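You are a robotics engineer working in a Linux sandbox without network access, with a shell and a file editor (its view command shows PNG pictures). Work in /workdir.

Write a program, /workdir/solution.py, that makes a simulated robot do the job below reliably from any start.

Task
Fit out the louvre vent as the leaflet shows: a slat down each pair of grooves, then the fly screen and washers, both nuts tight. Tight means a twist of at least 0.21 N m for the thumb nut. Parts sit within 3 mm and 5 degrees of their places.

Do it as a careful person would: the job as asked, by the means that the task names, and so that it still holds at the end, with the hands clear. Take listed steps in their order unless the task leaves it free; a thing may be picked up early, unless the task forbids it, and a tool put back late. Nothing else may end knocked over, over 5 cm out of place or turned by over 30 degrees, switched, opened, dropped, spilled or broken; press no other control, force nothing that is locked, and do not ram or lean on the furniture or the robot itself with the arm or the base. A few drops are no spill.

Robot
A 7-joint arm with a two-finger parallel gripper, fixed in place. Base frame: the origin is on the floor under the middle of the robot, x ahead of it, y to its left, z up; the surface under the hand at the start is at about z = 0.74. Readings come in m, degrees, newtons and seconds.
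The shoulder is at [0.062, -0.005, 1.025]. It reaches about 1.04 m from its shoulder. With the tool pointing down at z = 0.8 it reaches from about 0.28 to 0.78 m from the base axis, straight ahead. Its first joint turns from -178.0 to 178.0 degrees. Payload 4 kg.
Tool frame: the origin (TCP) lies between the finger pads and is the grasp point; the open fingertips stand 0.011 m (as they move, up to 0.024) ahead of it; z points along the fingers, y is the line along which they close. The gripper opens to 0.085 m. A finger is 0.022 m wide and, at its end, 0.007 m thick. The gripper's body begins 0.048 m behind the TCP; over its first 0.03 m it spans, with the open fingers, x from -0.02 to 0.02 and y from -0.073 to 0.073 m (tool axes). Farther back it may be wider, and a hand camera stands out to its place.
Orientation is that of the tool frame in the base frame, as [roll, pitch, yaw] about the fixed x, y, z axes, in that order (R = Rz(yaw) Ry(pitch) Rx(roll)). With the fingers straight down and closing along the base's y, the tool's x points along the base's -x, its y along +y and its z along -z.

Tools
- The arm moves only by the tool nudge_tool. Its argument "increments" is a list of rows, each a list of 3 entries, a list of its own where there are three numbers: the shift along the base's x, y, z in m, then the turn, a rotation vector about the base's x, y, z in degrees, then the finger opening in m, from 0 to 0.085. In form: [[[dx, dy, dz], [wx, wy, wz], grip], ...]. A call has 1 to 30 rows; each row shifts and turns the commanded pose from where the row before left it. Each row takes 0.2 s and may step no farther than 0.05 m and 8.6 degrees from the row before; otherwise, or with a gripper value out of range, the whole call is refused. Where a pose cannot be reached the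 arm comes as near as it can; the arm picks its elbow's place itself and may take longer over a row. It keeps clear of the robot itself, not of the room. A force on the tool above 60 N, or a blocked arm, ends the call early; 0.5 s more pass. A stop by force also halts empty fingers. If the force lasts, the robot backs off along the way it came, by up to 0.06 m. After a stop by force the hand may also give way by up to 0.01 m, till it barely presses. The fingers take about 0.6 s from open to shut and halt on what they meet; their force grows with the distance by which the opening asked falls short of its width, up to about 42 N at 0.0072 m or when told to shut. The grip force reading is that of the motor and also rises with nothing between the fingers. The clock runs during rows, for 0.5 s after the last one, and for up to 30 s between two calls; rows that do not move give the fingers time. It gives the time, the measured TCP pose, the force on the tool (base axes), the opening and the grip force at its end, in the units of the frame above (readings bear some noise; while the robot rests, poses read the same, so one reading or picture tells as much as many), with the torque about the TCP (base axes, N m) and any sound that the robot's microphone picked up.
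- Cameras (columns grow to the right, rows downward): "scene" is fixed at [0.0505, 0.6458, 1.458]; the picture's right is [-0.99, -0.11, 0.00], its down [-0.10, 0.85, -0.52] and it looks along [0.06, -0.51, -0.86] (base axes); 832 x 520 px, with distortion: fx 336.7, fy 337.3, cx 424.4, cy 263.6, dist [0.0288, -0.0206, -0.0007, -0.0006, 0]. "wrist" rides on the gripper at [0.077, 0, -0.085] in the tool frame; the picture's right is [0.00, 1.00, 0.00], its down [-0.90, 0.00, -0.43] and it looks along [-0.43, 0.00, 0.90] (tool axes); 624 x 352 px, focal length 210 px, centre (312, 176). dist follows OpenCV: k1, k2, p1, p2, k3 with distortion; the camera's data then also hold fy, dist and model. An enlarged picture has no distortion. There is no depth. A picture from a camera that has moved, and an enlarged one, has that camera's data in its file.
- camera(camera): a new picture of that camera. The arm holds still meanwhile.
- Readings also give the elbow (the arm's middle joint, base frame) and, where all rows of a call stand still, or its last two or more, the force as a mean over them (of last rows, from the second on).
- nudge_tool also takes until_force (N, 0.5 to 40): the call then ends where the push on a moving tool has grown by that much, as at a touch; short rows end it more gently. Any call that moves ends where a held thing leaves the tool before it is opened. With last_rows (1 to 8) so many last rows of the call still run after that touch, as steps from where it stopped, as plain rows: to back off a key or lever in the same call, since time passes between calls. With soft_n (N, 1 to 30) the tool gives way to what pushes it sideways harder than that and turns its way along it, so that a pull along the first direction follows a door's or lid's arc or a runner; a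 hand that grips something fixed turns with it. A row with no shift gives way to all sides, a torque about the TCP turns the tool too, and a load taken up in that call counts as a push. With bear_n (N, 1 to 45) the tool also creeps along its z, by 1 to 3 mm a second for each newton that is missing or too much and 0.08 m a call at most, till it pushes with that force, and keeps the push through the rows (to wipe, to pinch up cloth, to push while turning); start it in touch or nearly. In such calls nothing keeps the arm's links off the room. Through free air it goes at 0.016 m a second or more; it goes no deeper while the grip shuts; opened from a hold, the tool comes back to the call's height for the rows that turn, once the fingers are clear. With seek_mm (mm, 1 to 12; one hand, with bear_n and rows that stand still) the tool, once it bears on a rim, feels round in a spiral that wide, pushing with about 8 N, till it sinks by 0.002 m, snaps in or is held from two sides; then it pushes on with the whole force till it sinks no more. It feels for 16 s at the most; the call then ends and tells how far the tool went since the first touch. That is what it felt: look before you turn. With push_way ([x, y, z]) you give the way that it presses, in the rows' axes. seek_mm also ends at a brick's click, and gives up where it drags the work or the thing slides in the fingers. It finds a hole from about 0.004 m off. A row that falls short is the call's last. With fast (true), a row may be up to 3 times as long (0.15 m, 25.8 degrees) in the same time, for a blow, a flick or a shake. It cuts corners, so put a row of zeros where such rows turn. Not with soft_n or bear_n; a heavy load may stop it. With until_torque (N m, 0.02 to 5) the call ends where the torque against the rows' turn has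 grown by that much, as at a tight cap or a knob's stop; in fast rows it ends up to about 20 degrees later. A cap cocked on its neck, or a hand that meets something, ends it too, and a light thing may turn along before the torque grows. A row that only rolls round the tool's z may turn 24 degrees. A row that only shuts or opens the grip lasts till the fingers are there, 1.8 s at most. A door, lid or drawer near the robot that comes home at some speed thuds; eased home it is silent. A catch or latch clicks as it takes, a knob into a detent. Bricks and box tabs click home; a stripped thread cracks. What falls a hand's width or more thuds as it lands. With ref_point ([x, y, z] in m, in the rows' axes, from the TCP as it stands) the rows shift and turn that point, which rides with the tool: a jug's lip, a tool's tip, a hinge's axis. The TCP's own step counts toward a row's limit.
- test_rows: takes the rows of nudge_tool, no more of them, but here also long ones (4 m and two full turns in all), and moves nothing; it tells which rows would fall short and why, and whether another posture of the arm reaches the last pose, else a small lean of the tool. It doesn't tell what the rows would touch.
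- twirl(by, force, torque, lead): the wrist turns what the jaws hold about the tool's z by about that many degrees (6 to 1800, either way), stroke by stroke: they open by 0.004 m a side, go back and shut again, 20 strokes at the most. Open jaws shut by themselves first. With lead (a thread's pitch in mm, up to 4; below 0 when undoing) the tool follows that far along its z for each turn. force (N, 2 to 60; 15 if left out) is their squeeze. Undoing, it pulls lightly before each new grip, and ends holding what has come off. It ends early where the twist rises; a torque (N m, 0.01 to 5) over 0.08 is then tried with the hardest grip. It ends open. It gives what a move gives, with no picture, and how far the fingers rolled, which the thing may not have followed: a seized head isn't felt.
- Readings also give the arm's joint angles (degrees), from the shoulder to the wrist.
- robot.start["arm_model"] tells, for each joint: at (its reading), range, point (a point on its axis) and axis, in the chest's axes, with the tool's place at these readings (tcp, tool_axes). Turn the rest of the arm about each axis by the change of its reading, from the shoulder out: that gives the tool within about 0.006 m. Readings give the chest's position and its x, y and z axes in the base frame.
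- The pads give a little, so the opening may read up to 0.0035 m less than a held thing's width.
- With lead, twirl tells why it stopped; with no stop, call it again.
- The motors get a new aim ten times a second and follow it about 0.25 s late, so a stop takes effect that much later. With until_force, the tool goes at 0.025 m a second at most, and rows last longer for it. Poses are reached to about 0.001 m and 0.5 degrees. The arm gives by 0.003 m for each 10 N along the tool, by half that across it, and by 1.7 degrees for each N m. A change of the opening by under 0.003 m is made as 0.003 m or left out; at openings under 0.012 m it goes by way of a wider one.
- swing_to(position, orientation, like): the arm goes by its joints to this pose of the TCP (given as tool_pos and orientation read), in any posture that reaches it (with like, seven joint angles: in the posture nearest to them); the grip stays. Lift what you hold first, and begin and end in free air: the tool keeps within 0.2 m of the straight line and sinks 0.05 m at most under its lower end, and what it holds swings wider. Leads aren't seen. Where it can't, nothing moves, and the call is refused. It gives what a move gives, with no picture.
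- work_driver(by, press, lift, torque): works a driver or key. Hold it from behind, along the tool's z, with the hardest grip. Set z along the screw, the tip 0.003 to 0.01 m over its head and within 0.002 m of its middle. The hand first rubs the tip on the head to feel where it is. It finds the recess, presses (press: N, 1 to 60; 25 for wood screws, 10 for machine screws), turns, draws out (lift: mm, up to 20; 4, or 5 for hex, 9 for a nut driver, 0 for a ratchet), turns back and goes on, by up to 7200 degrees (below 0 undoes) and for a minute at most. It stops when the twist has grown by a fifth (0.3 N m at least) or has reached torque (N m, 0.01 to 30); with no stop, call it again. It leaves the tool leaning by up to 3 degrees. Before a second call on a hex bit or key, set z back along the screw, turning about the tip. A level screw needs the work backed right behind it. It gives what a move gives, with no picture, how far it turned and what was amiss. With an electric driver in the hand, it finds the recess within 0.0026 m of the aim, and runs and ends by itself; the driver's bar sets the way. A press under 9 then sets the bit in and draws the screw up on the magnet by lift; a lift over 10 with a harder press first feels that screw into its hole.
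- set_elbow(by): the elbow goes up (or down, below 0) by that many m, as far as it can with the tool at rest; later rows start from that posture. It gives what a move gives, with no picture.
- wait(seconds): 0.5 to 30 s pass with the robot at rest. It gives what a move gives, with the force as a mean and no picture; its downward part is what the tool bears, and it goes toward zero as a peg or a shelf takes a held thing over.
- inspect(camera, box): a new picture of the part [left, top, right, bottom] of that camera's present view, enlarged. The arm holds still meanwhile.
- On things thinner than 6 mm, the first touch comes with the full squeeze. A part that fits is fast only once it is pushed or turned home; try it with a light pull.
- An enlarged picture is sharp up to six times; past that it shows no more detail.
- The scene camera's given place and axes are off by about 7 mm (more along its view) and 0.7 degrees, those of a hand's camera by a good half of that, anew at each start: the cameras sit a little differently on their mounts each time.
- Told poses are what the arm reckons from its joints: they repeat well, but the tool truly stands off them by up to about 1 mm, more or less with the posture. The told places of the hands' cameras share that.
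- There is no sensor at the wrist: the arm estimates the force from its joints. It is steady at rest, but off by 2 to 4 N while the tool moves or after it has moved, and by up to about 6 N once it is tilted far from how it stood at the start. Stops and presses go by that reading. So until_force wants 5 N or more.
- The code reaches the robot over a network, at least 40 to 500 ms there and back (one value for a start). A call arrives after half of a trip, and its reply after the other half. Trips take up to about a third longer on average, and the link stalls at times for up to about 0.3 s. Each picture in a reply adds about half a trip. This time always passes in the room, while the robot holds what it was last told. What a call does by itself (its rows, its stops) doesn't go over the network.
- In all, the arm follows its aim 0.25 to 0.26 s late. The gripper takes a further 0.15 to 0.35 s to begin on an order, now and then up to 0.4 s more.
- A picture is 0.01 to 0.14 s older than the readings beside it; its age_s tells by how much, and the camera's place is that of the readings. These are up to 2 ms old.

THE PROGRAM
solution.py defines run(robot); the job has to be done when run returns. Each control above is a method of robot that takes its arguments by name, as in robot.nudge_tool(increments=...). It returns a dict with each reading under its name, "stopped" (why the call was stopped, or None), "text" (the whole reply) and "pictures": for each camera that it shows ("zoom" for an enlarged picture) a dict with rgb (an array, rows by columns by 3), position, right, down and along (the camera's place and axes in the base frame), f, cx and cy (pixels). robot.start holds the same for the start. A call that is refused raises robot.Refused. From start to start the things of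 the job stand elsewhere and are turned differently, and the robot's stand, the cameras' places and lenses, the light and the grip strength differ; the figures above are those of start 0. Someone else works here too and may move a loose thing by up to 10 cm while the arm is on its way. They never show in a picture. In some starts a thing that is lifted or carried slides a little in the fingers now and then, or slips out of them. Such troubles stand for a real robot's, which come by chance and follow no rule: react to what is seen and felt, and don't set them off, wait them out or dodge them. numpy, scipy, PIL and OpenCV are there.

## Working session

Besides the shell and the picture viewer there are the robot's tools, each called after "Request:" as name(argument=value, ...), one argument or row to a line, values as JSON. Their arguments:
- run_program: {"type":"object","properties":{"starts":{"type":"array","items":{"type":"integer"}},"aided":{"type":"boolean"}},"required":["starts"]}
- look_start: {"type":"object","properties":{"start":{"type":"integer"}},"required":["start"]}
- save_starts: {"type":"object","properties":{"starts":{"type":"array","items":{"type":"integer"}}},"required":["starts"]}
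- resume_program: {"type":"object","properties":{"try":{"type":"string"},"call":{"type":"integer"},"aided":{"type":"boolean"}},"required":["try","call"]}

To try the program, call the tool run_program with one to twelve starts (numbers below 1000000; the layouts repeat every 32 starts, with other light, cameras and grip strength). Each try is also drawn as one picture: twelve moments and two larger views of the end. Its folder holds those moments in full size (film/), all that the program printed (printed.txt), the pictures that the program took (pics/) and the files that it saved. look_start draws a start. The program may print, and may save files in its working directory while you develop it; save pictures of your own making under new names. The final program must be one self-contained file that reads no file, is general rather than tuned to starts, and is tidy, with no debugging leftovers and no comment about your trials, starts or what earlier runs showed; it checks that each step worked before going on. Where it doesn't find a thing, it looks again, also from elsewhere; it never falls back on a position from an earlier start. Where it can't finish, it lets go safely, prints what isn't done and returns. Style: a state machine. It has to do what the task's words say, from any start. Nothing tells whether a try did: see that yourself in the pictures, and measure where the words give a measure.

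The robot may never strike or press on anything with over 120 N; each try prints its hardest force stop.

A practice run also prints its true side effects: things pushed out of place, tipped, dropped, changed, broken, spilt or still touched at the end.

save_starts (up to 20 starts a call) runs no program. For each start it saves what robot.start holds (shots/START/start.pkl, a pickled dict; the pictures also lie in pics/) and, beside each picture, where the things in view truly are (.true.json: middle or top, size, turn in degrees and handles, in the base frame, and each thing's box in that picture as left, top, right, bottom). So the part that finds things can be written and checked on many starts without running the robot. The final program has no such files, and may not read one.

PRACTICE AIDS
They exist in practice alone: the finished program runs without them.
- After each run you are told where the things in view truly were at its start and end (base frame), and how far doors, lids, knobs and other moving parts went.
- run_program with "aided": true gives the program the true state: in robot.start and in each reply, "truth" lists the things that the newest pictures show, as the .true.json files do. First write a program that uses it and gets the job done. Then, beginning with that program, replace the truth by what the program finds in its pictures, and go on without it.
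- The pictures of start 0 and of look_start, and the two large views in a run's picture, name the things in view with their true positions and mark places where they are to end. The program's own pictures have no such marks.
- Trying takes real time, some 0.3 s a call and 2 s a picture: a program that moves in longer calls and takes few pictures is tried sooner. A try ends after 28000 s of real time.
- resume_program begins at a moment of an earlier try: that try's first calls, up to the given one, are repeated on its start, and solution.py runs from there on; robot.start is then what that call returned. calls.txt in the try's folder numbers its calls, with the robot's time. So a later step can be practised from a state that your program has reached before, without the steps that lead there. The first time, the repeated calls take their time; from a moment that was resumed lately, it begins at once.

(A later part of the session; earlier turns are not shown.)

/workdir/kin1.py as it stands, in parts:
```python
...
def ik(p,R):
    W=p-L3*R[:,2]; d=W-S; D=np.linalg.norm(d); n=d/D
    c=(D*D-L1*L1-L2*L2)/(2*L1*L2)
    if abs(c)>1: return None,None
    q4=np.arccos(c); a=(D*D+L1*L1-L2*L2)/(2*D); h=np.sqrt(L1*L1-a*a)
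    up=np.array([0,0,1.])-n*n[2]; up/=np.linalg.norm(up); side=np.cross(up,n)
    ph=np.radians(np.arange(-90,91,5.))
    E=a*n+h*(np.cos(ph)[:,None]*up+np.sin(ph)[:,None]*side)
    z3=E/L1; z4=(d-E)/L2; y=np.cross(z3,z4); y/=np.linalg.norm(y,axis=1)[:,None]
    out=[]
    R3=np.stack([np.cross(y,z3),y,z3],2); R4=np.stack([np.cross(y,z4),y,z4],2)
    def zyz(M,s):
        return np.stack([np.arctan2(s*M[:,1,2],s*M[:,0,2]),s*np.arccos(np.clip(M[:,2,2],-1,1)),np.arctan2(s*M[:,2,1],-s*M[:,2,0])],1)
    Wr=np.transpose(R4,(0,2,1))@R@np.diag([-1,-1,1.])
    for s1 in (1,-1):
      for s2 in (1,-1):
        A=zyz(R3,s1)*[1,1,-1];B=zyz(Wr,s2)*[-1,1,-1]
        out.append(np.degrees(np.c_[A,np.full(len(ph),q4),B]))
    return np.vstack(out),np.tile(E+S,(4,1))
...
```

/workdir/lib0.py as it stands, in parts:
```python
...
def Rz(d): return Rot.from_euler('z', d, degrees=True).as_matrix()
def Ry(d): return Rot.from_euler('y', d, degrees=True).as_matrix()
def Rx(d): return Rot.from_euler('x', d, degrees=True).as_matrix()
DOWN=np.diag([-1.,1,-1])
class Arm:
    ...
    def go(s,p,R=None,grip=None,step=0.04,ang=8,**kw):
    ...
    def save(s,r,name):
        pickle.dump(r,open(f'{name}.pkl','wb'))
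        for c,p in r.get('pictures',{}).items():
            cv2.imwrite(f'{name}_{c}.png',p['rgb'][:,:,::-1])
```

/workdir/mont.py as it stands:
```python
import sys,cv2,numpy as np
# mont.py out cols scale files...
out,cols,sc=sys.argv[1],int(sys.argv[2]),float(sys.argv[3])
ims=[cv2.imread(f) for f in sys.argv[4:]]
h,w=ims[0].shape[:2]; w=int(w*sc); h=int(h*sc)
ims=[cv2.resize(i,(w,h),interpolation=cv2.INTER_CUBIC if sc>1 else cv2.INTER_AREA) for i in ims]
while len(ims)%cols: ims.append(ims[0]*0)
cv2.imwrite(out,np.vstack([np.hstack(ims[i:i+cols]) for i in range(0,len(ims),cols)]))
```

```bash
cd /workdir; sed -i 's/if abs(c)>1: return None,None/if abs(c)>1: return np.full((148,7),200.),np.zeros((148,3))/' kin1.py; python3 kin1.py
```

```text
[ 23.70592892  33.04980964 -18.26954661 143.49249722 -52.54379196
 -38.76425242 107.17696969]
(0.4, 0) 0  | wrist 1: -110 -50 -29 -13   3  17[ 25  76 -75 144  48 108  86] | wrist -1: -110 -50 -29 -13   3  17
(0.4, 0) 5  | wrist 1:  -14  -3   8  22  37  50[  28   46  -21  126 -108  -75  -37] | wrist -1:  -14  -3   8  22  37  50
(0.4, 0.05) 0  | wrist 1: -110 -29 -11   5  20  35[ 36  59 -56 135  51  93 107] | wrist -1: -110-110 -50 -31 -15   1
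(0.4, 0.05) 5  | wrist 1:  -12   7  20  35  51  46[  49   45    0  120 -121  -65  -27] | wrist -1:  -12 -10  -1  11  25  41
(0.4, 0.15) 0  | wrist 1:  -31   7  25  41  40  35[ 122   80   79  117  -25   67 -135] | wrist -1:  -31-110-110-110 -53 -31
(0.4, 0.15) 5  | wrist 1:    4  32  48  49  43  37[  57   49    0  104 -131  -74  -19] | wrist -1:    4 -11 -10  -3   8  22
(0.4, 0.2) 0  | wrist 1:  -12  25  43  41  38  32[ 122   84   82  107  -27   76 -135] | wrist -1:  -12 -58-110-110-110 -45
(0.4, 0.2) 5  | wrist 1:   16  47  53  46  41  34[  98   81   78   95  -21   66 -133] | wrist -1:   16  -5  -8  -5   4  16
(0.45, 0) 0  | wrist 1: -110 -37 -21  -6  10  25[ 19  65 -64 140  60 104 106] | wrist -1: -110 -37 -21  -6  10  25
(0.45, 0) 5  | wrist 1:    3  13  23  37  51  52[  38   45    0  119 -111  -63  -25] | wrist -1:    3  13  23  37  51  52
(0.45, 0.1) 0  | wrist 1:  -39  -5  12  28  42  38[  59   45  -14  123 -133  -74  -40] | wrist -1:  -39-110 -54 -37 -20  -4
(0.45, 0.1) 5  | wrist 1:   10  32  46  57  48  41[  53   49    7  106 -127  -67  -15] | wrist -1:   10   5  10  20  32  46
(0.45, 0.2) 0  | wrist 1:   -6  29  47  45  38  35[ 115   84   82  105  -27   72 -132] | wrist -1:   -6 -41 -58 -59 -43 -26
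(0.45, 0.2) 5  | wrist 1:   29  55  55  47  40  35[  91   82   77   89  -21   65 -132] | wrist -1:   29  11  10  13  22  34
(0.5, 0.05) 0  | wrist 1:  -35 -11   4  19  35  43[ 38  47 -28 127  61  80 135] | wrist -1:  -35 -34 -23  -9   6  22
(0.5, 0.05) 5  | wrist 1:   22  37  49  56  54  46[  44   49    7  105 -120  -63  -13] | wrist -1:   22  25  32  43  56  57
(0.5, 0.2) 0  | wrist 1:    1  35  51  45  39  35[ 107   81   78  101  -22   68 -135] | wrist -1:    1 -27 -34 -32 -22  -8
(0.5, 0.2) 5  | wrist 1:   43  56  56  48  40  35[  84   82   77   82  -20   66 -131] | wrist -1:   43  28  27  32  40  52
(0.55, 0.1) 0  | wrist 1:  -11  14  29  45  47  40[  56   46    0  114 -128  -69  -25] | wrist -1:  -11 -20 -14  -4   9  24
(0.55, 0.1) 5  | wrist 1:   43  57  56  56  48  41[  44   54    6   90 -124  -69   -4] | wrist -1:   43  41  46  55  58  57
(0.55, 0.2) 0  | wrist 1:   11  43  52  45  40  34[ 100   81   78   97  -22   66 -133] | wrist -1:   11 -11 -15 -12  -4   9
(0.55, 0.2) 5  | wrist 1:   57  57  56  47  40  35[  53   60   12   73 -135  -77    5] | wrist -1:   57  45  46  50  58  57
[[-0.44 -0.82  0.37]
 [-0.64  0.   -0.77]
 [ 0.63 -0.57 -0.53]]
```

```bash
cd /workdir; cat lib0.py > solution.py; cat >> solution.py <<'E'
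def run(robot):
    a=Arm(robot)
    def shot(name,boxes=()):
        last=a.last
        r=robot.camera(camera='wrist'); r['pose']=last; a.save(r,name)
        for i,b in enumerate(boxes):
            r=robot.inspect(camera='wrist',box=b); r['pose']=last; a.save(r,f'{name}_z{i}')
        return r
    def rep(tag,p=None,R=None):
        r=a.last; e=''
        if p is not None: e=f"err {np.round((a.p-p)*1e3,1)} {np.round(Rot.from_matrix(a.R@R.T).as_rotvec(degrees=True),2)}"
        print(tag,r['time_s'],r['tool_pos'],e,'F',r['contact_force'],'gap',r['finger_gap'],r['grip_force'],r['joint angles'],str(r['stopped'])[:30])
    def tr(r,n):
        print('   ',[(t['centre'],t['yaw'],t['tilt']) for t in r['truth'] if n in t['name']])
    def settle(p,R,tol=0.0003):
        a.go(p,R)
        for i in range(5):
            e=np.array(p)-a.p; w=Rot.from_matrix(R@a.R.T).as_rotvec(degrees=True)
            if np.abs(e[:2]).max()<tol and np.abs(w).max()<0.25: break
            a.last=robot.nudge_tool(increments=[[list(map(float,e*0.6)),list(map(float,w*0.6)),a.grip]])
        rep(f'settle{i}',p,R)
    def eul(R): return [float(v) for v in Rot.from_matrix(R).as_euler('xyz',degrees=True)]
    R=Ry(-110)@DOWN
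    a.last=robot.swing_to(position=[0.6,0.2,1.25],orientation=eul(Rx(90)@Ry(-20)@DOWN),like=[0,0,0,90,90,90,90]); rep('swing'); print(a.last['text'])
    shot('up')
    R=Rz(176)@DOWN
    a.last=robot.swing_to(position=[0.443,-0.16,0.95],orientation=eul(R),like=[-20,20,0,100,0,60,20]); rep('swing')
    p=np.array([0.443,-0.16,0.82]); a.go(p,R,grip=0.04); shot('s0')
    p=np.array([0.4432,-0.1595,0.7735]); settle(p,R)
    a.go(p,R,grip=0); rep('grip',p,R); shot('s1')
    a.go(p+[0,0,0.1],R); rep('lift'); tr(shot('s2'),'screen')
    R=Rz(180.1)@DOWN; p=np.array([0.449,0.1503,0.875]); a.go(p,R); p[2]=0.7735+0.085+0.004; settle(p,R); tr(shot('s3'),'screen')
    p[2]=0.7735+0.054; a.go(p,R,step=0.004,until_force=6); rep('down',p,R); tr(shot('s4'),'screen')
    a.go(a.p,R,grip=0.035); a.go(p+[0,0,0.08],R); tr(shot('s5'),'screen')
    R=Rz(-90)@DOWN
    for nm,src,h in (('washer',[0.6672,-0.2553],0.008),('nut',[0.6834,-0.1616],0.016)):
        a.go([src[0],src[1],0.88],R,grip=0.045); p=np.array([src[0],src[1],0.7665]); settle(p,R); shot(nm+'0')
        a.go(p,R,grip=0.0195 if nm=='washer' else 0.0); rep('grip',p,R); shot(nm+'1',[[260,150,364,250]])
        a.go(p+[0,0,0.12],R); rep('lift')
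        p=np.array([0.4492,0.1503-0.114,0.885]); a.go(p,R); p[2]=0.7665+0.085+0.003; settle(p,R); tr(shot(nm+'2',[[260,150,364,250]]),nm)
        p[2]=0.7665+0.060; a.go(p,R,step=0.003,until_force=6); rep('down',p,R); tr(shot(nm+'3',[[260,150,364,250]]),nm)
        if nm=='washer':
            a.go(a.p,R,grip=0.035); a.go(p+[0,0,0.06],R); tr(shot(nm+'4',[[260,100,364,200]]),nm)
        else:
            for i in range(6):
                a.last=robot.twirl(by=360 if i==0 else 1800,lead=1.0,torque=0.3); rep('twirl'); print(a.last['text']); tr(shot(f'tw{i}',[[260,150,364,250]]),nm)
E
```

```text
(no output)
```

Request:
run_program(
  starts=[0],
  aided=true,
)

```text
start 0: the program ran to its end; ended at 313 s after 88 calls; force stops 0; side effects: none; picture: runs/006_start0/film.png
truly, at the start (base frame, m): louvre slat middle [0.312, 0.433, 0.775], turned -93.0 degrees; louvre slat middle [0.358, 0.43, 0.775], turned -93.0 degrees; louvre slat middle [0.404, 0.428, 0.775], turned -93.0 degrees; louvre slat middle [0.45, 0.426, 0.775], turned -93.0 degrees; louvre slat middle [0.496, 0.423, 0.775], turned -93.0 degrees; louvre slat middle [0.542, 0.421, 0.775], turned -93.0 degrees; fly screen middle [0.444, -0.16, 0.755], turned -94.0 degrees; rubber washer middle [0.668, -0.256, 0.744], turned 113.0 degrees; rubber washer middle [0.636, 0.091, 0.744], turned 62.0 degrees; thumb nut middle [0.684, -0.162, 0.748], turned -6.0 degrees; thumb nut middle [0.663, -0.037, 0.748], turned -91.0 degrees; louvre frame middle [0.45, 0.15, 0.782], turned -90.0 degrees; slat rack middle [0.427, 0.427, 0.753], turned -93.0 degrees; leaflet middle [0.78, 0.228, 0.873], turned -86.0 degrees
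truly, at the end (base frame, m): louvre slat middle [0.312, 0.433, 0.775], turned -93.0 degrees; louvre slat middle [0.358, 0.43, 0.775], turned -93.0 degrees; louvre slat middle [0.404, 0.428, 0.775], turned -93.0 degrees; louvre slat middle [0.45, 0.426, 0.775], turned -93.0 degrees; louvre slat middle [0.496, 0.423, 0.775], turned -93.0 degrees; louvre slat middle [0.542, 0.421, 0.775], turned -93.0 degrees; fly screen middle [0.449, 0.15, 0.81], turned -90.0 degrees; rubber washer middle [0.45, 0.036, 0.807], turned 114.0 degrees; thumb nut middle [0.45, 0.036, 0.819], turned -39.0 degrees; thumb nut middle [0.663, -0.037, 0.748], turned -91.0 degrees; louvre frame middle [0.45, 0.15, 0.782], turned -90.0 degrees; leaflet middle [0.78, 0.228, 0.873], turned -86.0 degrees; slat rack middle [0.427, 0.427, 0.753], turned -93.0 degrees
02]
finger_gap: 0.0436
grip_force: 0.1
joint angles: [45.8, 39.9, 60.1, 115.7, -44.7, 51.0, -171.2]
elbow: [0.257, 0.19, 1.3439]
chest position: [0.0002, 0.0, 1.0249]
chest axes: [[1.0, 0.0, 0.0], [0.0, 1.0, 0.0], [0.0, 0.0, 1.0]]
fingers rolled: 900.0
strokes: 6
    [([0.45, 0.036, 0.819], 38.0, 0), ([0.663, -0.037, 0.748], -91.0, 0)]
twirl 286.2 [0.4493, 0.036, 0.8354]  F [0.0, -0.6, 0.1] gap 0.0418 0.1 [27.4, 30.5, 30.9, 115.1, -23.6, 40.5, -85.3] the twist at the wrist rose to
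time_s: 286.2
tool_pos: [0.4493, 0.036, 0.8354]
orientation: [180.0, 0.0, -103.6]
contact_force: [0.0, -0.6, 0.1]
mean force: [0.37, -0.39, 0.43]
moment: [-0.07, -0.23, -0.1]
finger_gap: 0.0418
grip_force: 0.1
joint angles: [27.4, 30.5, 30.9, 115.1, -23.6, 40.5, -85.3]
elbow: [0.255, 0.0939, 1.3861]
chest position: [0.0002, 0.0, 1.0249]
chest axes: [[1.0, 0.0, 0.0], [0.0, 1.0, 0.0], [0.0, 0.0, 1.0]]
fingers rolled: 71.0
strokes: 3
stopped: the twist at the wrist rose to the torque asked for
    [([0.45, 0.036, 0.819], -37.0, 0), ([0.663, -0.037, 0.748], -91.0, 0)]
twirl 298.9 [0.4494, 0.0361, 0.8354]  F [-0.1, 1.1, -0.2] gap 0.0418 0.0 [27.6, 30.6, 31.2, 115.0, -23.8, 40.7, -86.3] the twist at the wrist rose to
time_s: 298.9
tool_pos: [0.4494, 0.0361, 0.8354]
orientation: [180.0, -0.1, -104.8]
contact_force: [-0.1, 1.1, -0.2]
mean force: [-0.42, 0.89, -0.21]
moment: [-0.36, -0.28, 0.07]
finger_gap: 0.0418
grip_force: 0.0
joint angles: [27.6, 30.6, 31.2, 115.0, -23.8, 40.7, -86.3]
elbow: [0.255, 0.0951, 1.3851]
chest position: [0.0002, 0.0, 1.0249]
chest axes: [[1.0, 0.0, 0.0], [0.0, 1.0, 0.0], [0.0, 0.0, 1.0]]
fingers rolled: 1.0
strokes: 2
stopped: the twist at the wrist rose to the torque asked for
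    [([0.45, 0.036, 0.819], -38.0, 0), ([0.663, -0.037, 0.748], -91.0, 0)]
twirl 312.2 [0.4495, 0.0361, 0.8354]  F [0.1, 1.1, -0.2] gap 0.0418 0.0 [27.7, 30.7, 31.4, 115.0, -24.0, 40.7, -87.0] the twist at the wrist rose to
time_s: 312.2
tool_pos: [0.4495, 0.0361, 0.8354]
orientation: [179.9, -0.1, -105.6]
contact_force: [0.1, 1.1, -0.2]
mean force: [0.1, 0.62, 0.11]
moment: [-0.23, -0.12, -0.2]
finger_gap: 0.0418
grip_force: 0.0
joint angles: [27.7, 30.7, 31.4, 115.0, -24.0, 40.7, -87.0]
elbow: [0.2562, 0.0959, 1.385]
chest position: [0.0002, 0.0, 1.0249]
chest axes: [[1.0, 0.0, 0.0], [0.0, 1.0, 0.0], [0.0, 0.0, 1.0]]
fingers rolled: 1.0
strokes: 2
stopped: the twist at the wrist rose to the torque asked for
    [([0.45, 0.036, 0.819], -39.0, 0), ([0.663, -0.037, 0.748], -91.0, 0)]
```

```bash
cd /workdir/runs/006_start0; grep -v -E "^(time_s|tool_pos|orientation|contact_f|mean f|moment|finger_gap|grip_f|joint|elbow|chest)" printed.txt | cut -c1-200 | head -62; python3 ../../mont.py ../../v1.png 3 1.0 up_wrist.png s1_wrist.png s3_wrist.png s4_wrist.png washer2_wrist.png washer2_z0_zoom.png nut2_z0_zoom.png tw0_z0_zoom.png tw5_z0_zoom.png
```

```text
swing 11.6 [0.6006, 0.2, 1.2497]  F [1.5, 1.0, 3.6] gap 0.0853 0.0 [-51.7, 42.6, -69.2, 94.4, 114.5, -47.3, 24.0] None
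swing 20.4 [0.4429, -0.1599, 0.9498]  F [1.6, -0.3, 2.3] gap 0.0853 0.1 [-23.2, 20.2, -0.5, 100.5, 0.3, 59.3, 18.7] None
settle1 25.1 [0.4434, -0.1594, 0.7737] err [0.2 0.1 0.2] [-0.01 -0.2   0.1 ] F [-1.0, 0.6, 1.3] gap 0.0403 0.0 [-22.2, 38.0, 0.9, 112.4, -1.3, 29.5, 20.1] None
grip 26.6 [0.4433, -0.1594, 0.7737] err [0.1 0.1 0.2] [-0.01 -0.1   0.  ] F [-0.2, 1.0, 1.2] gap 0.014 42.3 [-22.1, 38.0, 0.9, 112.4, -1.3, 29.6, 20.0] None
lift 28.5 [0.4428, -0.1593, 0.874]  F [0.1, 0.5, -2.9] gap 0.014 41.8 [-21.6, 26.6, 1.4, 107.2, -0.6, 46.4, 19.2] None
    [([0.443, -0.16, 0.855], -94.0, 0)]
settle4 39.5 [0.4488, 0.1502, 0.8622] err [-0.2 -0.1 -0.3] [-0.2  0.3  0. ] F [0.0, 0.0, -2.4] gap 0.014 41.3 [19.3, 28.2, -2.4, 107.3, 1.8, 44.8, -22.6] None
    [([0.449, 0.15, 0.844], -90.0, 0)]
STOP stopped in row 9: the force on the tool changed by as much as was asked; the commanded pose now lies on the row's line, as far along as the tool got
down 43.0 [0.4487, 0.1503, 0.829] err [-0.3  0.   1.5] [-0.1 -0.2 -0.1] F [1.0, -2.0, -0.4] gap 0.014 41.2 [19.5, 31.5, -2.2, 109.9, 2.0, 38.5, -22.9] stopped in row 9: the force on
    [([0.45, 0.15, 0.81], -90.0, 0)]
    [([0.45, 0.15, 0.81], -90.0, 0)]
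settle3 55.2 [0.6671, -0.2553, 0.7668] err [-0.1  0.   0.3] [-0.1 -0.1 -0.1] F [-0.5, -0.2, 0.0] gap 0.0454 0.0 [-30.2, 64.9, -20.0, 52.4, 20.0, 65.3, 102.8] None
grip 57.3 [0.6668, -0.2553, 0.7659] err [-0.4  0.  -0.6] [0.3 0.  0.4] F [-1.6, 0.3, 1.6] gap 0.0202 1.8 [-30.5, 65.3, -20.3, 51.9, 19.9, 65.7, 103.7] None
lift 60.8 [0.6673, -0.2556, 0.8851]  F [1.2, 1.7, -0.3] gap 0.0202 2.9 [-29.7, 58.3, -21.0, 44.2, 18.2, 79.9, 104.9] None
settle1 66.5 [0.4494, 0.0361, 0.8547] err [ 0.2 -0.2  0.2] [-0.  -0.1 -0. ] F [0.1, -0.2, 0.0] gap 0.0202 2.8 [-12.4, 28.6, -24.1, 112.4, 16.9, 42.3, 68.3] None
    [([0.45, 0.035, 0.833], 112.0, 0)]
STOP stopped in row 4: the force on the tool changed by as much as was asked; the commanded pose now lies on the row's line, as far along as the tool got
down 69.3 [0.4499, 0.0364, 0.8497] err [ 0.7  0.1 23.2] [-0.  -0.1 -0. ] F [-0.1, 0.0, 1.9] gap 0.0205 2.9 [-12.1, 29.2, -23.8, 112.7, 17.3, 41.4, 67.9] stopped in row 4: the force on
    [([0.45, 0.035, 0.828], 112.0, 1)]
    [([0.45, 0.036, 0.807], 114.0, 0), ([0.636, 0.091, 0.744], 62.0, 0)]
settle4 83.8 [0.683, -0.162, 0.7663] err [-0.4 -0.4 -0.2] [-0.2  0.  -0.1] F [-0.2, -0.3, 0.0] gap 0.0454 0.0 [-22.5, 62.9, -19.5, 57.3, 19.8, 62.5, 93.8] None
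grip 85.8 [0.6839, -0.161, 0.7662] err [ 0.5  0.6 -0.3] [-0.2  0.4  0.4] F [1.7, -1.2, 1.0] gap 0.0295 42.0 [-22.2, 63.3, -19.5, 56.4, 19.8, 63.5, 94.2] None
lift 88.4 [0.6834, -0.1615, 0.8865]  F [0.3, 1.4, -1.9] gap 0.0295 41.8 [-22.5, 55.5, -21.2, 50.0, 17.4, 76.9, 96.0] None
settle4 98.3 [0.4498, 0.0366, 0.8538] err [ 0.6  0.3 -0.7] [-0.2  0.4  0.3] F [0.3, 2.0, -0.3] gap 0.0295 41.9 [-11.9, 29.0, -23.7, 111.9, 16.8, 42.9, 68.6] None
    [([0.45, 0.036, 0.836], -7.0, 1), ([0.663, -0.037, 0.748], -91.0, 0)]
STOP stopped in row 6: the force on the tool changed by as much as was asked; the commanded pose now lies on the row's line, as far along as the tool got
down 101.5 [0.4494, 0.037, 0.8428] err [ 0.2  0.7 16.3] [ 0.  -0.5  0.3] F [-0.3, -0.7, 1.0] gap 0.0295 41.7 [-11.4, 29.6, -23.0, 113.7, 17.8, 39.5, 67.6] stopped in row 6: the force on
    [([0.45, 0.036, 0.825], -7.0, 0), ([0.663, -0.037, 0.748], -91.0, 0)]
twirl 125.2 [0.4495, 0.037, 0.8415]  F [0.2, 0.8, 1.7] gap 0.0443 0.0 [24.8, 29.2, 26.9, 114.5, -19.8, 40.7, -75.8] None
fingers rolled: 360.0
strokes: 3
    [([0.45, 0.036, 0.824], -8.0, 0), ([0.663, -0.037, 0.748], -91.0, 0)]
twirl 188.1 [0.4494, 0.0361, 0.8388]  F [-0.2, -1.2, 1.7] gap 0.0439 0.0 [44.6, 38.8, 59.2, 115.8, -44.4, 51.1, -170.7] None
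fingers rolled: 840.0
strokes: 6
    [([0.45, 0.036, 0.822], -130.0, 0), ([0.663, -0.037, 0.748], -91.0, 0)]
twirl 261.6 [0.4497, 0.0363, 0.8359]  F [-0.8, 0.4, -0.2] gap 0.0436 0.1 [45.8, 39.9, 60.1, 115.7, -44.7, 51.0, -171.2] None
fingers rolled: 900.0
strokes: 6
    [([0.45, 0.036, 0.819], 38.0, 0), ([0.663, -0.037, 0.748], -91.0, 0)]
twirl 286.2 [0.4493, 0.036, 0.8354]  F [0.0, -0.6, 0.1] gap 0.0418 0.1 [27.4, 30.5, 30.9, 115.1, -23.6, 40.5, -85.3] the twist at the wrist rose to
fingers rolled: 71.0
strokes: 3
stopped: the twist at the wrist rose to the torque asked for
    [([0.45, 0.036, 0.819], -37.0, 0), ([0.663, -0.037, 0.748], -91.0, 0)]
twirl 298.9 [0.4494, 0.0361, 0.8354]  F [-0.1, 1.1, -0.2] gap 0.0418 0.0 [27.6, 30.6, 31.2, 115.0, -23.8, 40.7, -86.3] the twist at the wrist rose to
fingers rolled: 1.0
strokes: 2
stopped: the twist at the wrist rose to the torque asked for
    [([0.45, 0.036, 0.819], -38.0, 0), ([0.663, -0.037, 0.748], -91.0, 0)]
twirl 312.2 [0.4495, 0.0361, 0.8354]  F [0.1, 1.1, -0.2] gap 0.0418 0.0 [27.7, 30.7, 31.4, 115.0, -24.0, 40.7, -87.0] the twist at the wrist rose to
fingers rolled: 1.0
strokes: 2
stopped: the twist at the wrist rose to the torque asked for
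    [([0.45, 0.036, 0.819], -39.0, 0), ([0.663, -0.037, 0.748], -91.0, 0)]
```

View /workdir/v1.png

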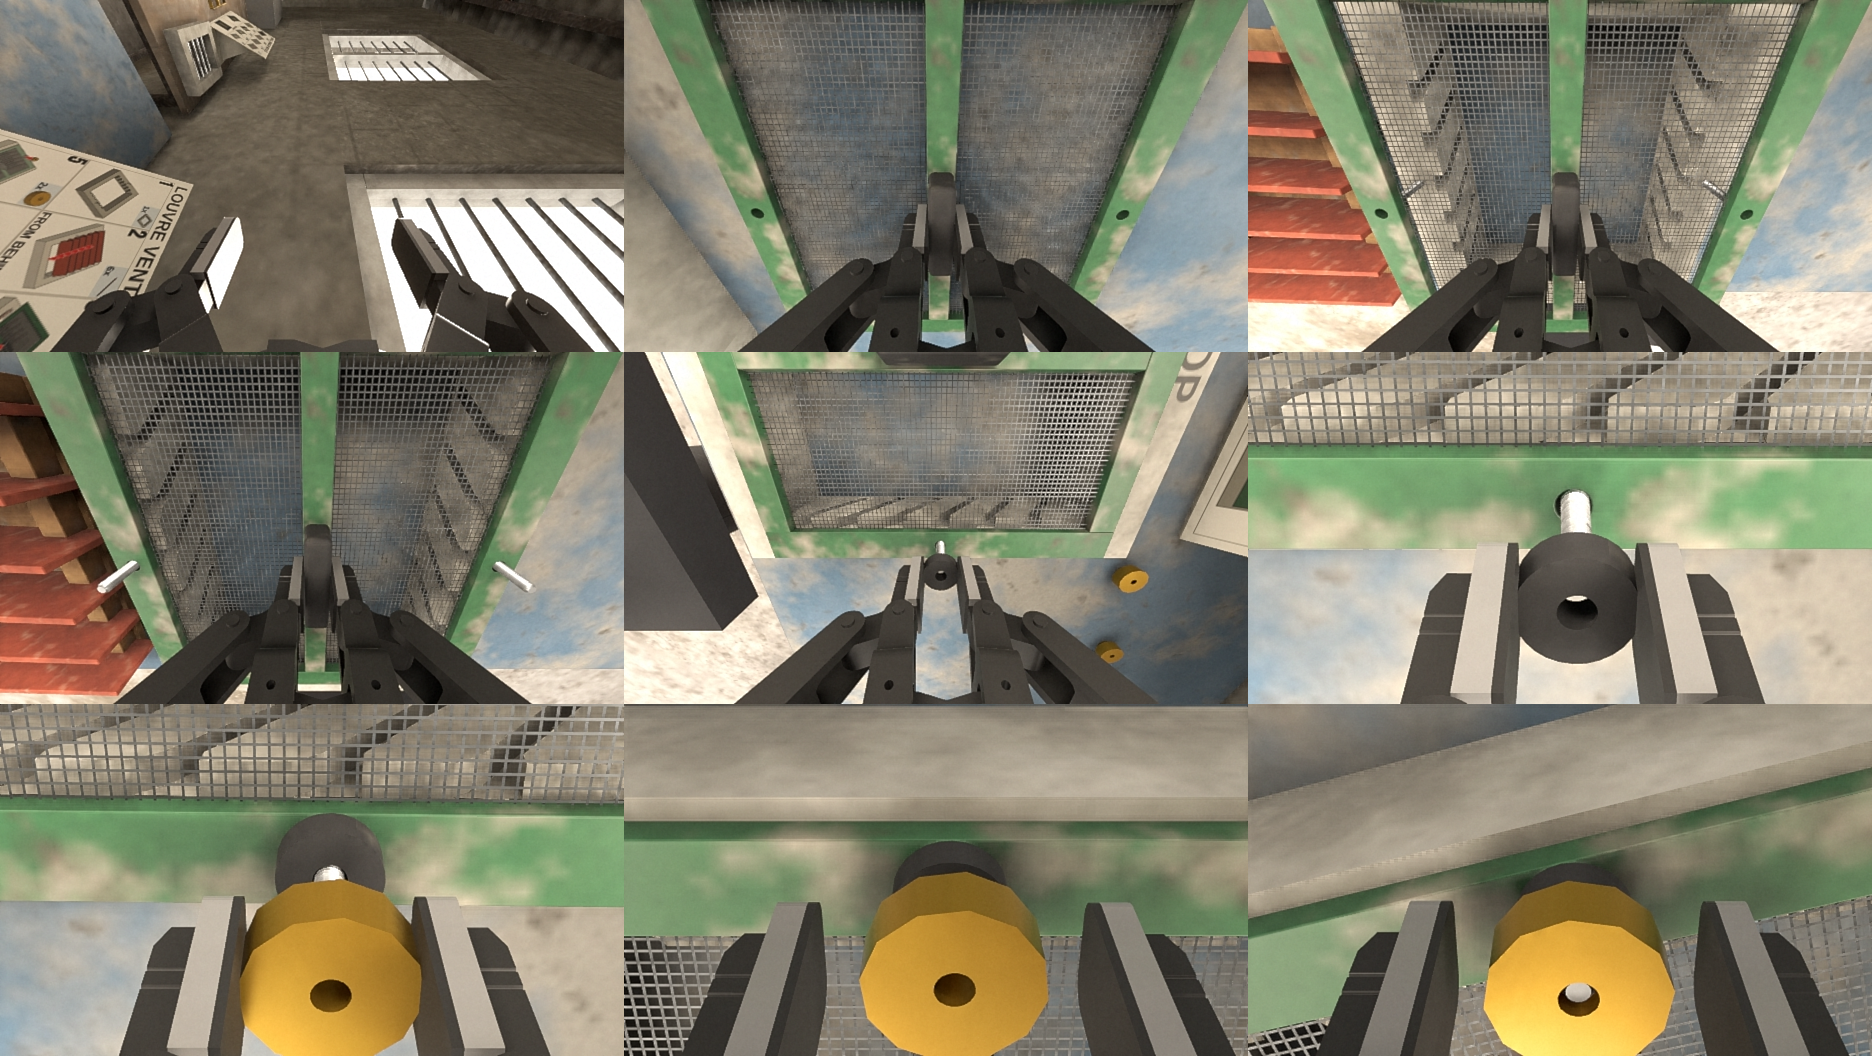

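```bash
cd /workdir; df -h . | tail -1; mkdir -p src; cat > src/10_arm.py <<'E'
# ---------------------------------------------------------------- geometry

UP = np.array([0.0, 0.0, 1.0])


def unit(v):
    v = np.asarray(v, float)
    return v / np.linalg.norm(v, axis=-1, keepdims=True)


def turn(axis, degrees):
    return Rotation.from_euler(axis, degrees, degrees=True).as_matrix()


def rotvec(matrix):
    return Rotation.from_matrix(matrix).as_rotvec(degrees=True)


def from_rotvec(degrees):
    return Rotation.from_rotvec(degrees, degrees=True).as_matrix()


def wrap(degrees, period=360.0):
    return (degrees + period / 2) % period - period / 2


def bearing(v):
    return float(np.degrees(np.arctan2(v[1], v[0])))


def along_bearing(degrees):
    return turn("z", degrees)[:, 0]


def hand_axes(heading, lean=0.0):
    """Fingers down, the camera side toward `heading`, the tips leaned that way."""
    return turn("z", heading) @ turn("y", -lean) @ np.diag([1.0, -1.0, -1.0])


class Pose:
    """A place `p` and the axes `R` that stand there."""

    def __init__(self, p, R=None):
        self.p = np.array(p, float)
        self.R = np.eye(3) if R is None else np.array(R, float)

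    @staticmethod
    def flat(x, y, z, yaw):
        return Pose([x, y, z], turn("z", yaw))

    def __mul__(self, other):
        return Pose(self.out(other.p), self.R @ other.R)

    def inverse(self):
        return Pose(-self.p @ self.R, self.R.T)

    def out(self, points):
        return np.asarray(points, float) @ self.R.T + self.p

    def into(self, points):
        return (np.asarray(points, float) - self.p) @ self.R

    def shifted(self, by):
        return Pose(self.p + by, self.R)

    def adjusted(self, x):
        """Shifted by x[:3] (mm) and turned by x[3:6] (degrees) in its own axes."""
        return self * Pose(np.asarray(x[:3]) * 1e-3, from_rotvec(x[3:6]))

    @property
    def yaw(self):
        return bearing(self.R[:, 0])


# ---------------------------------------------------------------- the arm

class Kinematics:
    """The arm as shoulder, elbow and wrist, sized from the robot's own model."""

    SWIVELS = np.radians(np.arange(-70.0, 71.0, 5.0))

    def __init__(self, start):
        model = start["arm_model"]
        points = np.array(model["point"]) + start["chest position"]
        self.shoulder = np.array([points[0, 0], points[0, 1], points[1, 2]])
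        self.upper = np.linalg.norm(points[3] - points[1])
        self.fore = np.linalg.norm(points[5] - points[3])
        self.hand = np.linalg.norm(np.array(model["tcp"]) + start["chest position"] - points[5])
        self.limit = np.array(model["range"])[:, 1]

    def azimuth(self, p):
        return bearing(np.asarray(p) - self.shoulder)

    def postures(self, pose):
        """Joint angles that reach a pose: each elbow swivel, with the wrist bent either way."""
        reach = pose.p - self.hand * pose.R[:, 2] - self.shoulder
        span = np.linalg.norm(reach)
        bend = (span ** 2 - self.upper ** 2 - self.fore ** 2) / (2 * self.upper * self.fore)
        if abs(bend) >= 1:
            return np.full((2 * len(self.SWIVELS), 7), 200.0)
        line = reach / span
        foot = (span ** 2 + self.upper ** 2 - self.fore ** 2) / (2 * span)
        rise = unit(UP - line * line[2])
        ring = np.outer(np.cos(self.SWIVELS), rise) + np.outer(np.sin(self.SWIVELS), np.cross(rise, line))
        elbow = foot * line + np.sqrt(self.upper ** 2 - foot ** 2) * ring
        upper, fore = unit(elbow), unit(reach - elbow)
        hinge = unit(np.cross(upper, fore))

        def ball(M, sign):
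            return np.c_[np.arctan2(sign * M[:, 1, 2], sign * M[:, 0, 2]),
                         sign * np.arccos(np.clip(M[:, 2, 2], -1, 1)),
                         np.arctan2(sign * M[:, 2, 1], -sign * M[:, 2, 0])]

        shoulder = ball(np.stack([np.cross(hinge, upper), hinge, upper], 2), 1) * [1, 1, -1]
        wrist = np.stack([np.cross(hinge, fore), hinge, fore], 1) @ pose.R @ np.diag([-1.0, -1.0, 1.0])
        knee = np.full(len(elbow), np.arccos(bend))
        return np.degrees(np.vstack([np.c_[shoulder, knee, ball(wrist, s) * [-1, 1, -1]] for s in (1, -1)]))

    def slack(self, q):
        """Degrees to the nearest joint limit or straightened joint, for each posture."""
        room = self.limit - np.abs(q)
        room[:, 3] *= 2
        return np.c_[room, q[:, 3], np.abs(q[:, 5])].min(1)

    def slack_along(self, poses):
        """Each posture at the first pose, with the least slack it keeps through all the poses."""
        every = [self.postures(pose) for pose in poses]
        slack = np.min([self.slack(q) for q in every], 0)
        wraps = np.max([np.abs(q - every[0]).max(1) for q in every], 0) > 150
        return every[0], np.where(wraps, -180.0, slack)

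    def tool(self, q):
        R = turn("z", q[0]) @ turn("y", q[1]) @ turn("z", -q[2])
        p = self.shoulder + self.upper * R[:, 2]
        R = R @ turn("y", q[3])
        p = p + self.fore * R[:, 2]
        R = R @ turn("z", -q[4]) @ turn("y", q[5]) @ turn("z", -q[6])
        return Pose(p + self.hand * R[:, 2], R @ np.diag([-1.0, -1.0, 1.0]))
E
cat > collect.py <<'E'
import numpy as np, cv2, pickle, json
from scipy.spatial.transform import Rotation
#ARM
CAM=np.array([0.077,0,-0.085])
def run(robot):
    K=Kinematics(robot.start); st={'r':robot.start}; T={}
    def upd(r):
        for t in r.get('truth',[]): T[(t['name'],tuple(np.round(t['centre'],2)))]=t
    upd(robot.start)
    def cur(): return Pose(st['r']['tool_pos'],Rotation.from_euler('xyz',st['r']['orientation'],degrees=True).as_matrix())
    def swing(P):
        q,s=K.slack_along([P]); q0=np.array(st['r']['joint angles'])
        j=(np.minimum(s,35)-0.15*np.abs(q-q0).max(1)-0.1*np.abs(q[:,2])).argmax()
        if s[j]<8: print('skip',P.p,s[j]); return False
        try: st['r']=robot.swing_to(position=P.p.tolist(),orientation=Rotation.from_matrix(P.R).as_euler('xyz',degrees=True).tolist(),like=q[j].tolist())
        except robot.Refused as e: print('refused',e,q0,q[j].round()); return False
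        r=st['r']; print(r['time_s'],'dq',np.abs(np.array(r['joint angles'])-q[j]).max().round(1),'travel',np.abs(q[j]-q0).max().round(),'slack',s[j].round(),r['stopped'])
        return True
    def shot(name,box=None):
        r=robot.camera(camera='wrist') if box is None else robot.inspect(camera='wrist',box=box); upd(r)
        p=list(r['pictures'].values())[0]; p=dict(p); p['rgb']=cv2.imencode('.png',p['rgb'])[1]
        D[name]=dict(pic=p,read={k:v for k,v in st['r'].items() if k not in('pictures','truth','text')})
    def cam_at(c,h,t):
        R=hand_axes(h,t); return Pose(np.array(c)-R@CAM,R)
    def aim(pt,h,t,d):
        R=hand_axes(h,t); look=hand_axes(h,t-25.4+9)[:,2]; return cam_at(np.array(pt)-look*d,h,t)
    D={}
    st['r']=robot.nudge_tool(increments=[[[0,0,(1.12-cur().p[2])/4],[0,0,0],0.02]]*4)
    order=[45,0,-45] if cur().p[1]>0 else [-45,0,45]
    for a in order:
        if swing(cam_at(np.r_[K.shoulder[:2],1.22]+0.42*along_bearing(a),a,25.4)): shot(f'survey{a}')
    def get(n): return [t for t in T.values() if t['name']==n]
    F=get('louvre frame')[0]; fc=np.array(F['centre']); fc[2]=0.795; az=K.azimuth(fc); fy=F['yaw']+90
    for i,(h,t,d) in enumerate([(-90,25,.23),(-90,-5,.17),(-45,40,.2),(0,0,.24),(0,-15,.18),(45,40,.2),(90,-5,.17),(90,25,.23)]):
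        if swing(aim(fc,fy+h,t,d)): shot(f'cal{i}')
    S=np.mean([t['centre'] for t in get('louvre slat')],0); sy=get('louvre slat')[0]['yaw']+180
    if swing(aim([S[0],S[1],.802],sy,25.4,.25)): shot('rack')
    if swing(aim([S[0],S[1],.802],sy,35,.15)): shot('rack2')
    for v in (0.2,-0.1,-0.35):
        c=fc+turn('z',fy)@[0.19,v,0]; c[2]=1.12
        if swing(cam_at(c,K.azimuth(c),25.4)): shot(f'parts{v}')
    S=np.array(get('fly screen')[0]['centre']); a=K.azimuth(S)
    if swing(aim([S[0],S[1],.748],a,10,.26)): shot('screen')
    for i,t in enumerate(get('rubber washer')+get('thumb nut')):
        c=np.array(t['centre']); a=K.azimuth(c); 
        swing(cam_at([c[0]-.03,c[1],1.05],a,25.4))
        if swing(cam_at([c[0],c[1],0.95],a,25.4)): shot(f'part{i}'); shot(f'part{i}z',[260,146,364,205])
    D['truth']=list(T.values())
    pickle.dump(D,open('data.pkl','wb'))
E
python3 - <<'E'
s=open('/workdir/collect.py').read().replace('#ARM',open('/workdir/src/10_arm.py').read())
open('/workdir/solution.py','w').write(s)
E
python3 - <<'E'
import sys; sys.path.insert(0,'/workdir')
from solution import *
st=pickle.load(open('/workdir/shots/1/start.pkl','rb')); K=Kinematics(st); print(K.__dict__, K.tool(st['joint angles']).p, st['tool_pos'])
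P=Pose([.4,.1,.85],hand_axes(60,30)); q=K.postures(P); print(q[[3,40]].round(), K.tool(q[3]).p, K.tool(q[40]).R-P.R)
E
```

```text
/dev/vda        252G  1.7G   80G   2% /
{'shoulder': array([6.0200e-02, 1.0000e-04, 1.0249e+00]), 'upper': np.float64(0.42080572714733805), 'fore': np.float64(0.3144231861679415), 'hand': np.float64(0.30950001615508854), 'limit': array([175., 126., 175., 145., 175., 117., 175.])} [ 0.4295159  -0.29764884  1.06968353] [0.434, -0.2988, 1.0679]
[[-59.  51. -82. 138.  77.  28. -17.]
 [-34.  26. -34. 138. 117. -14. -55.]] [0.4  0.1  0.85] [[ 2.22044605e-16  0.00000000e+00  1.66533454e-16]
 [-1.11022302e-16 -4.44089210e-16 -5.55111512e-17]
 [ 1.66533454e-16 -6.04492733e-17 -2.22044605e-16]]
```

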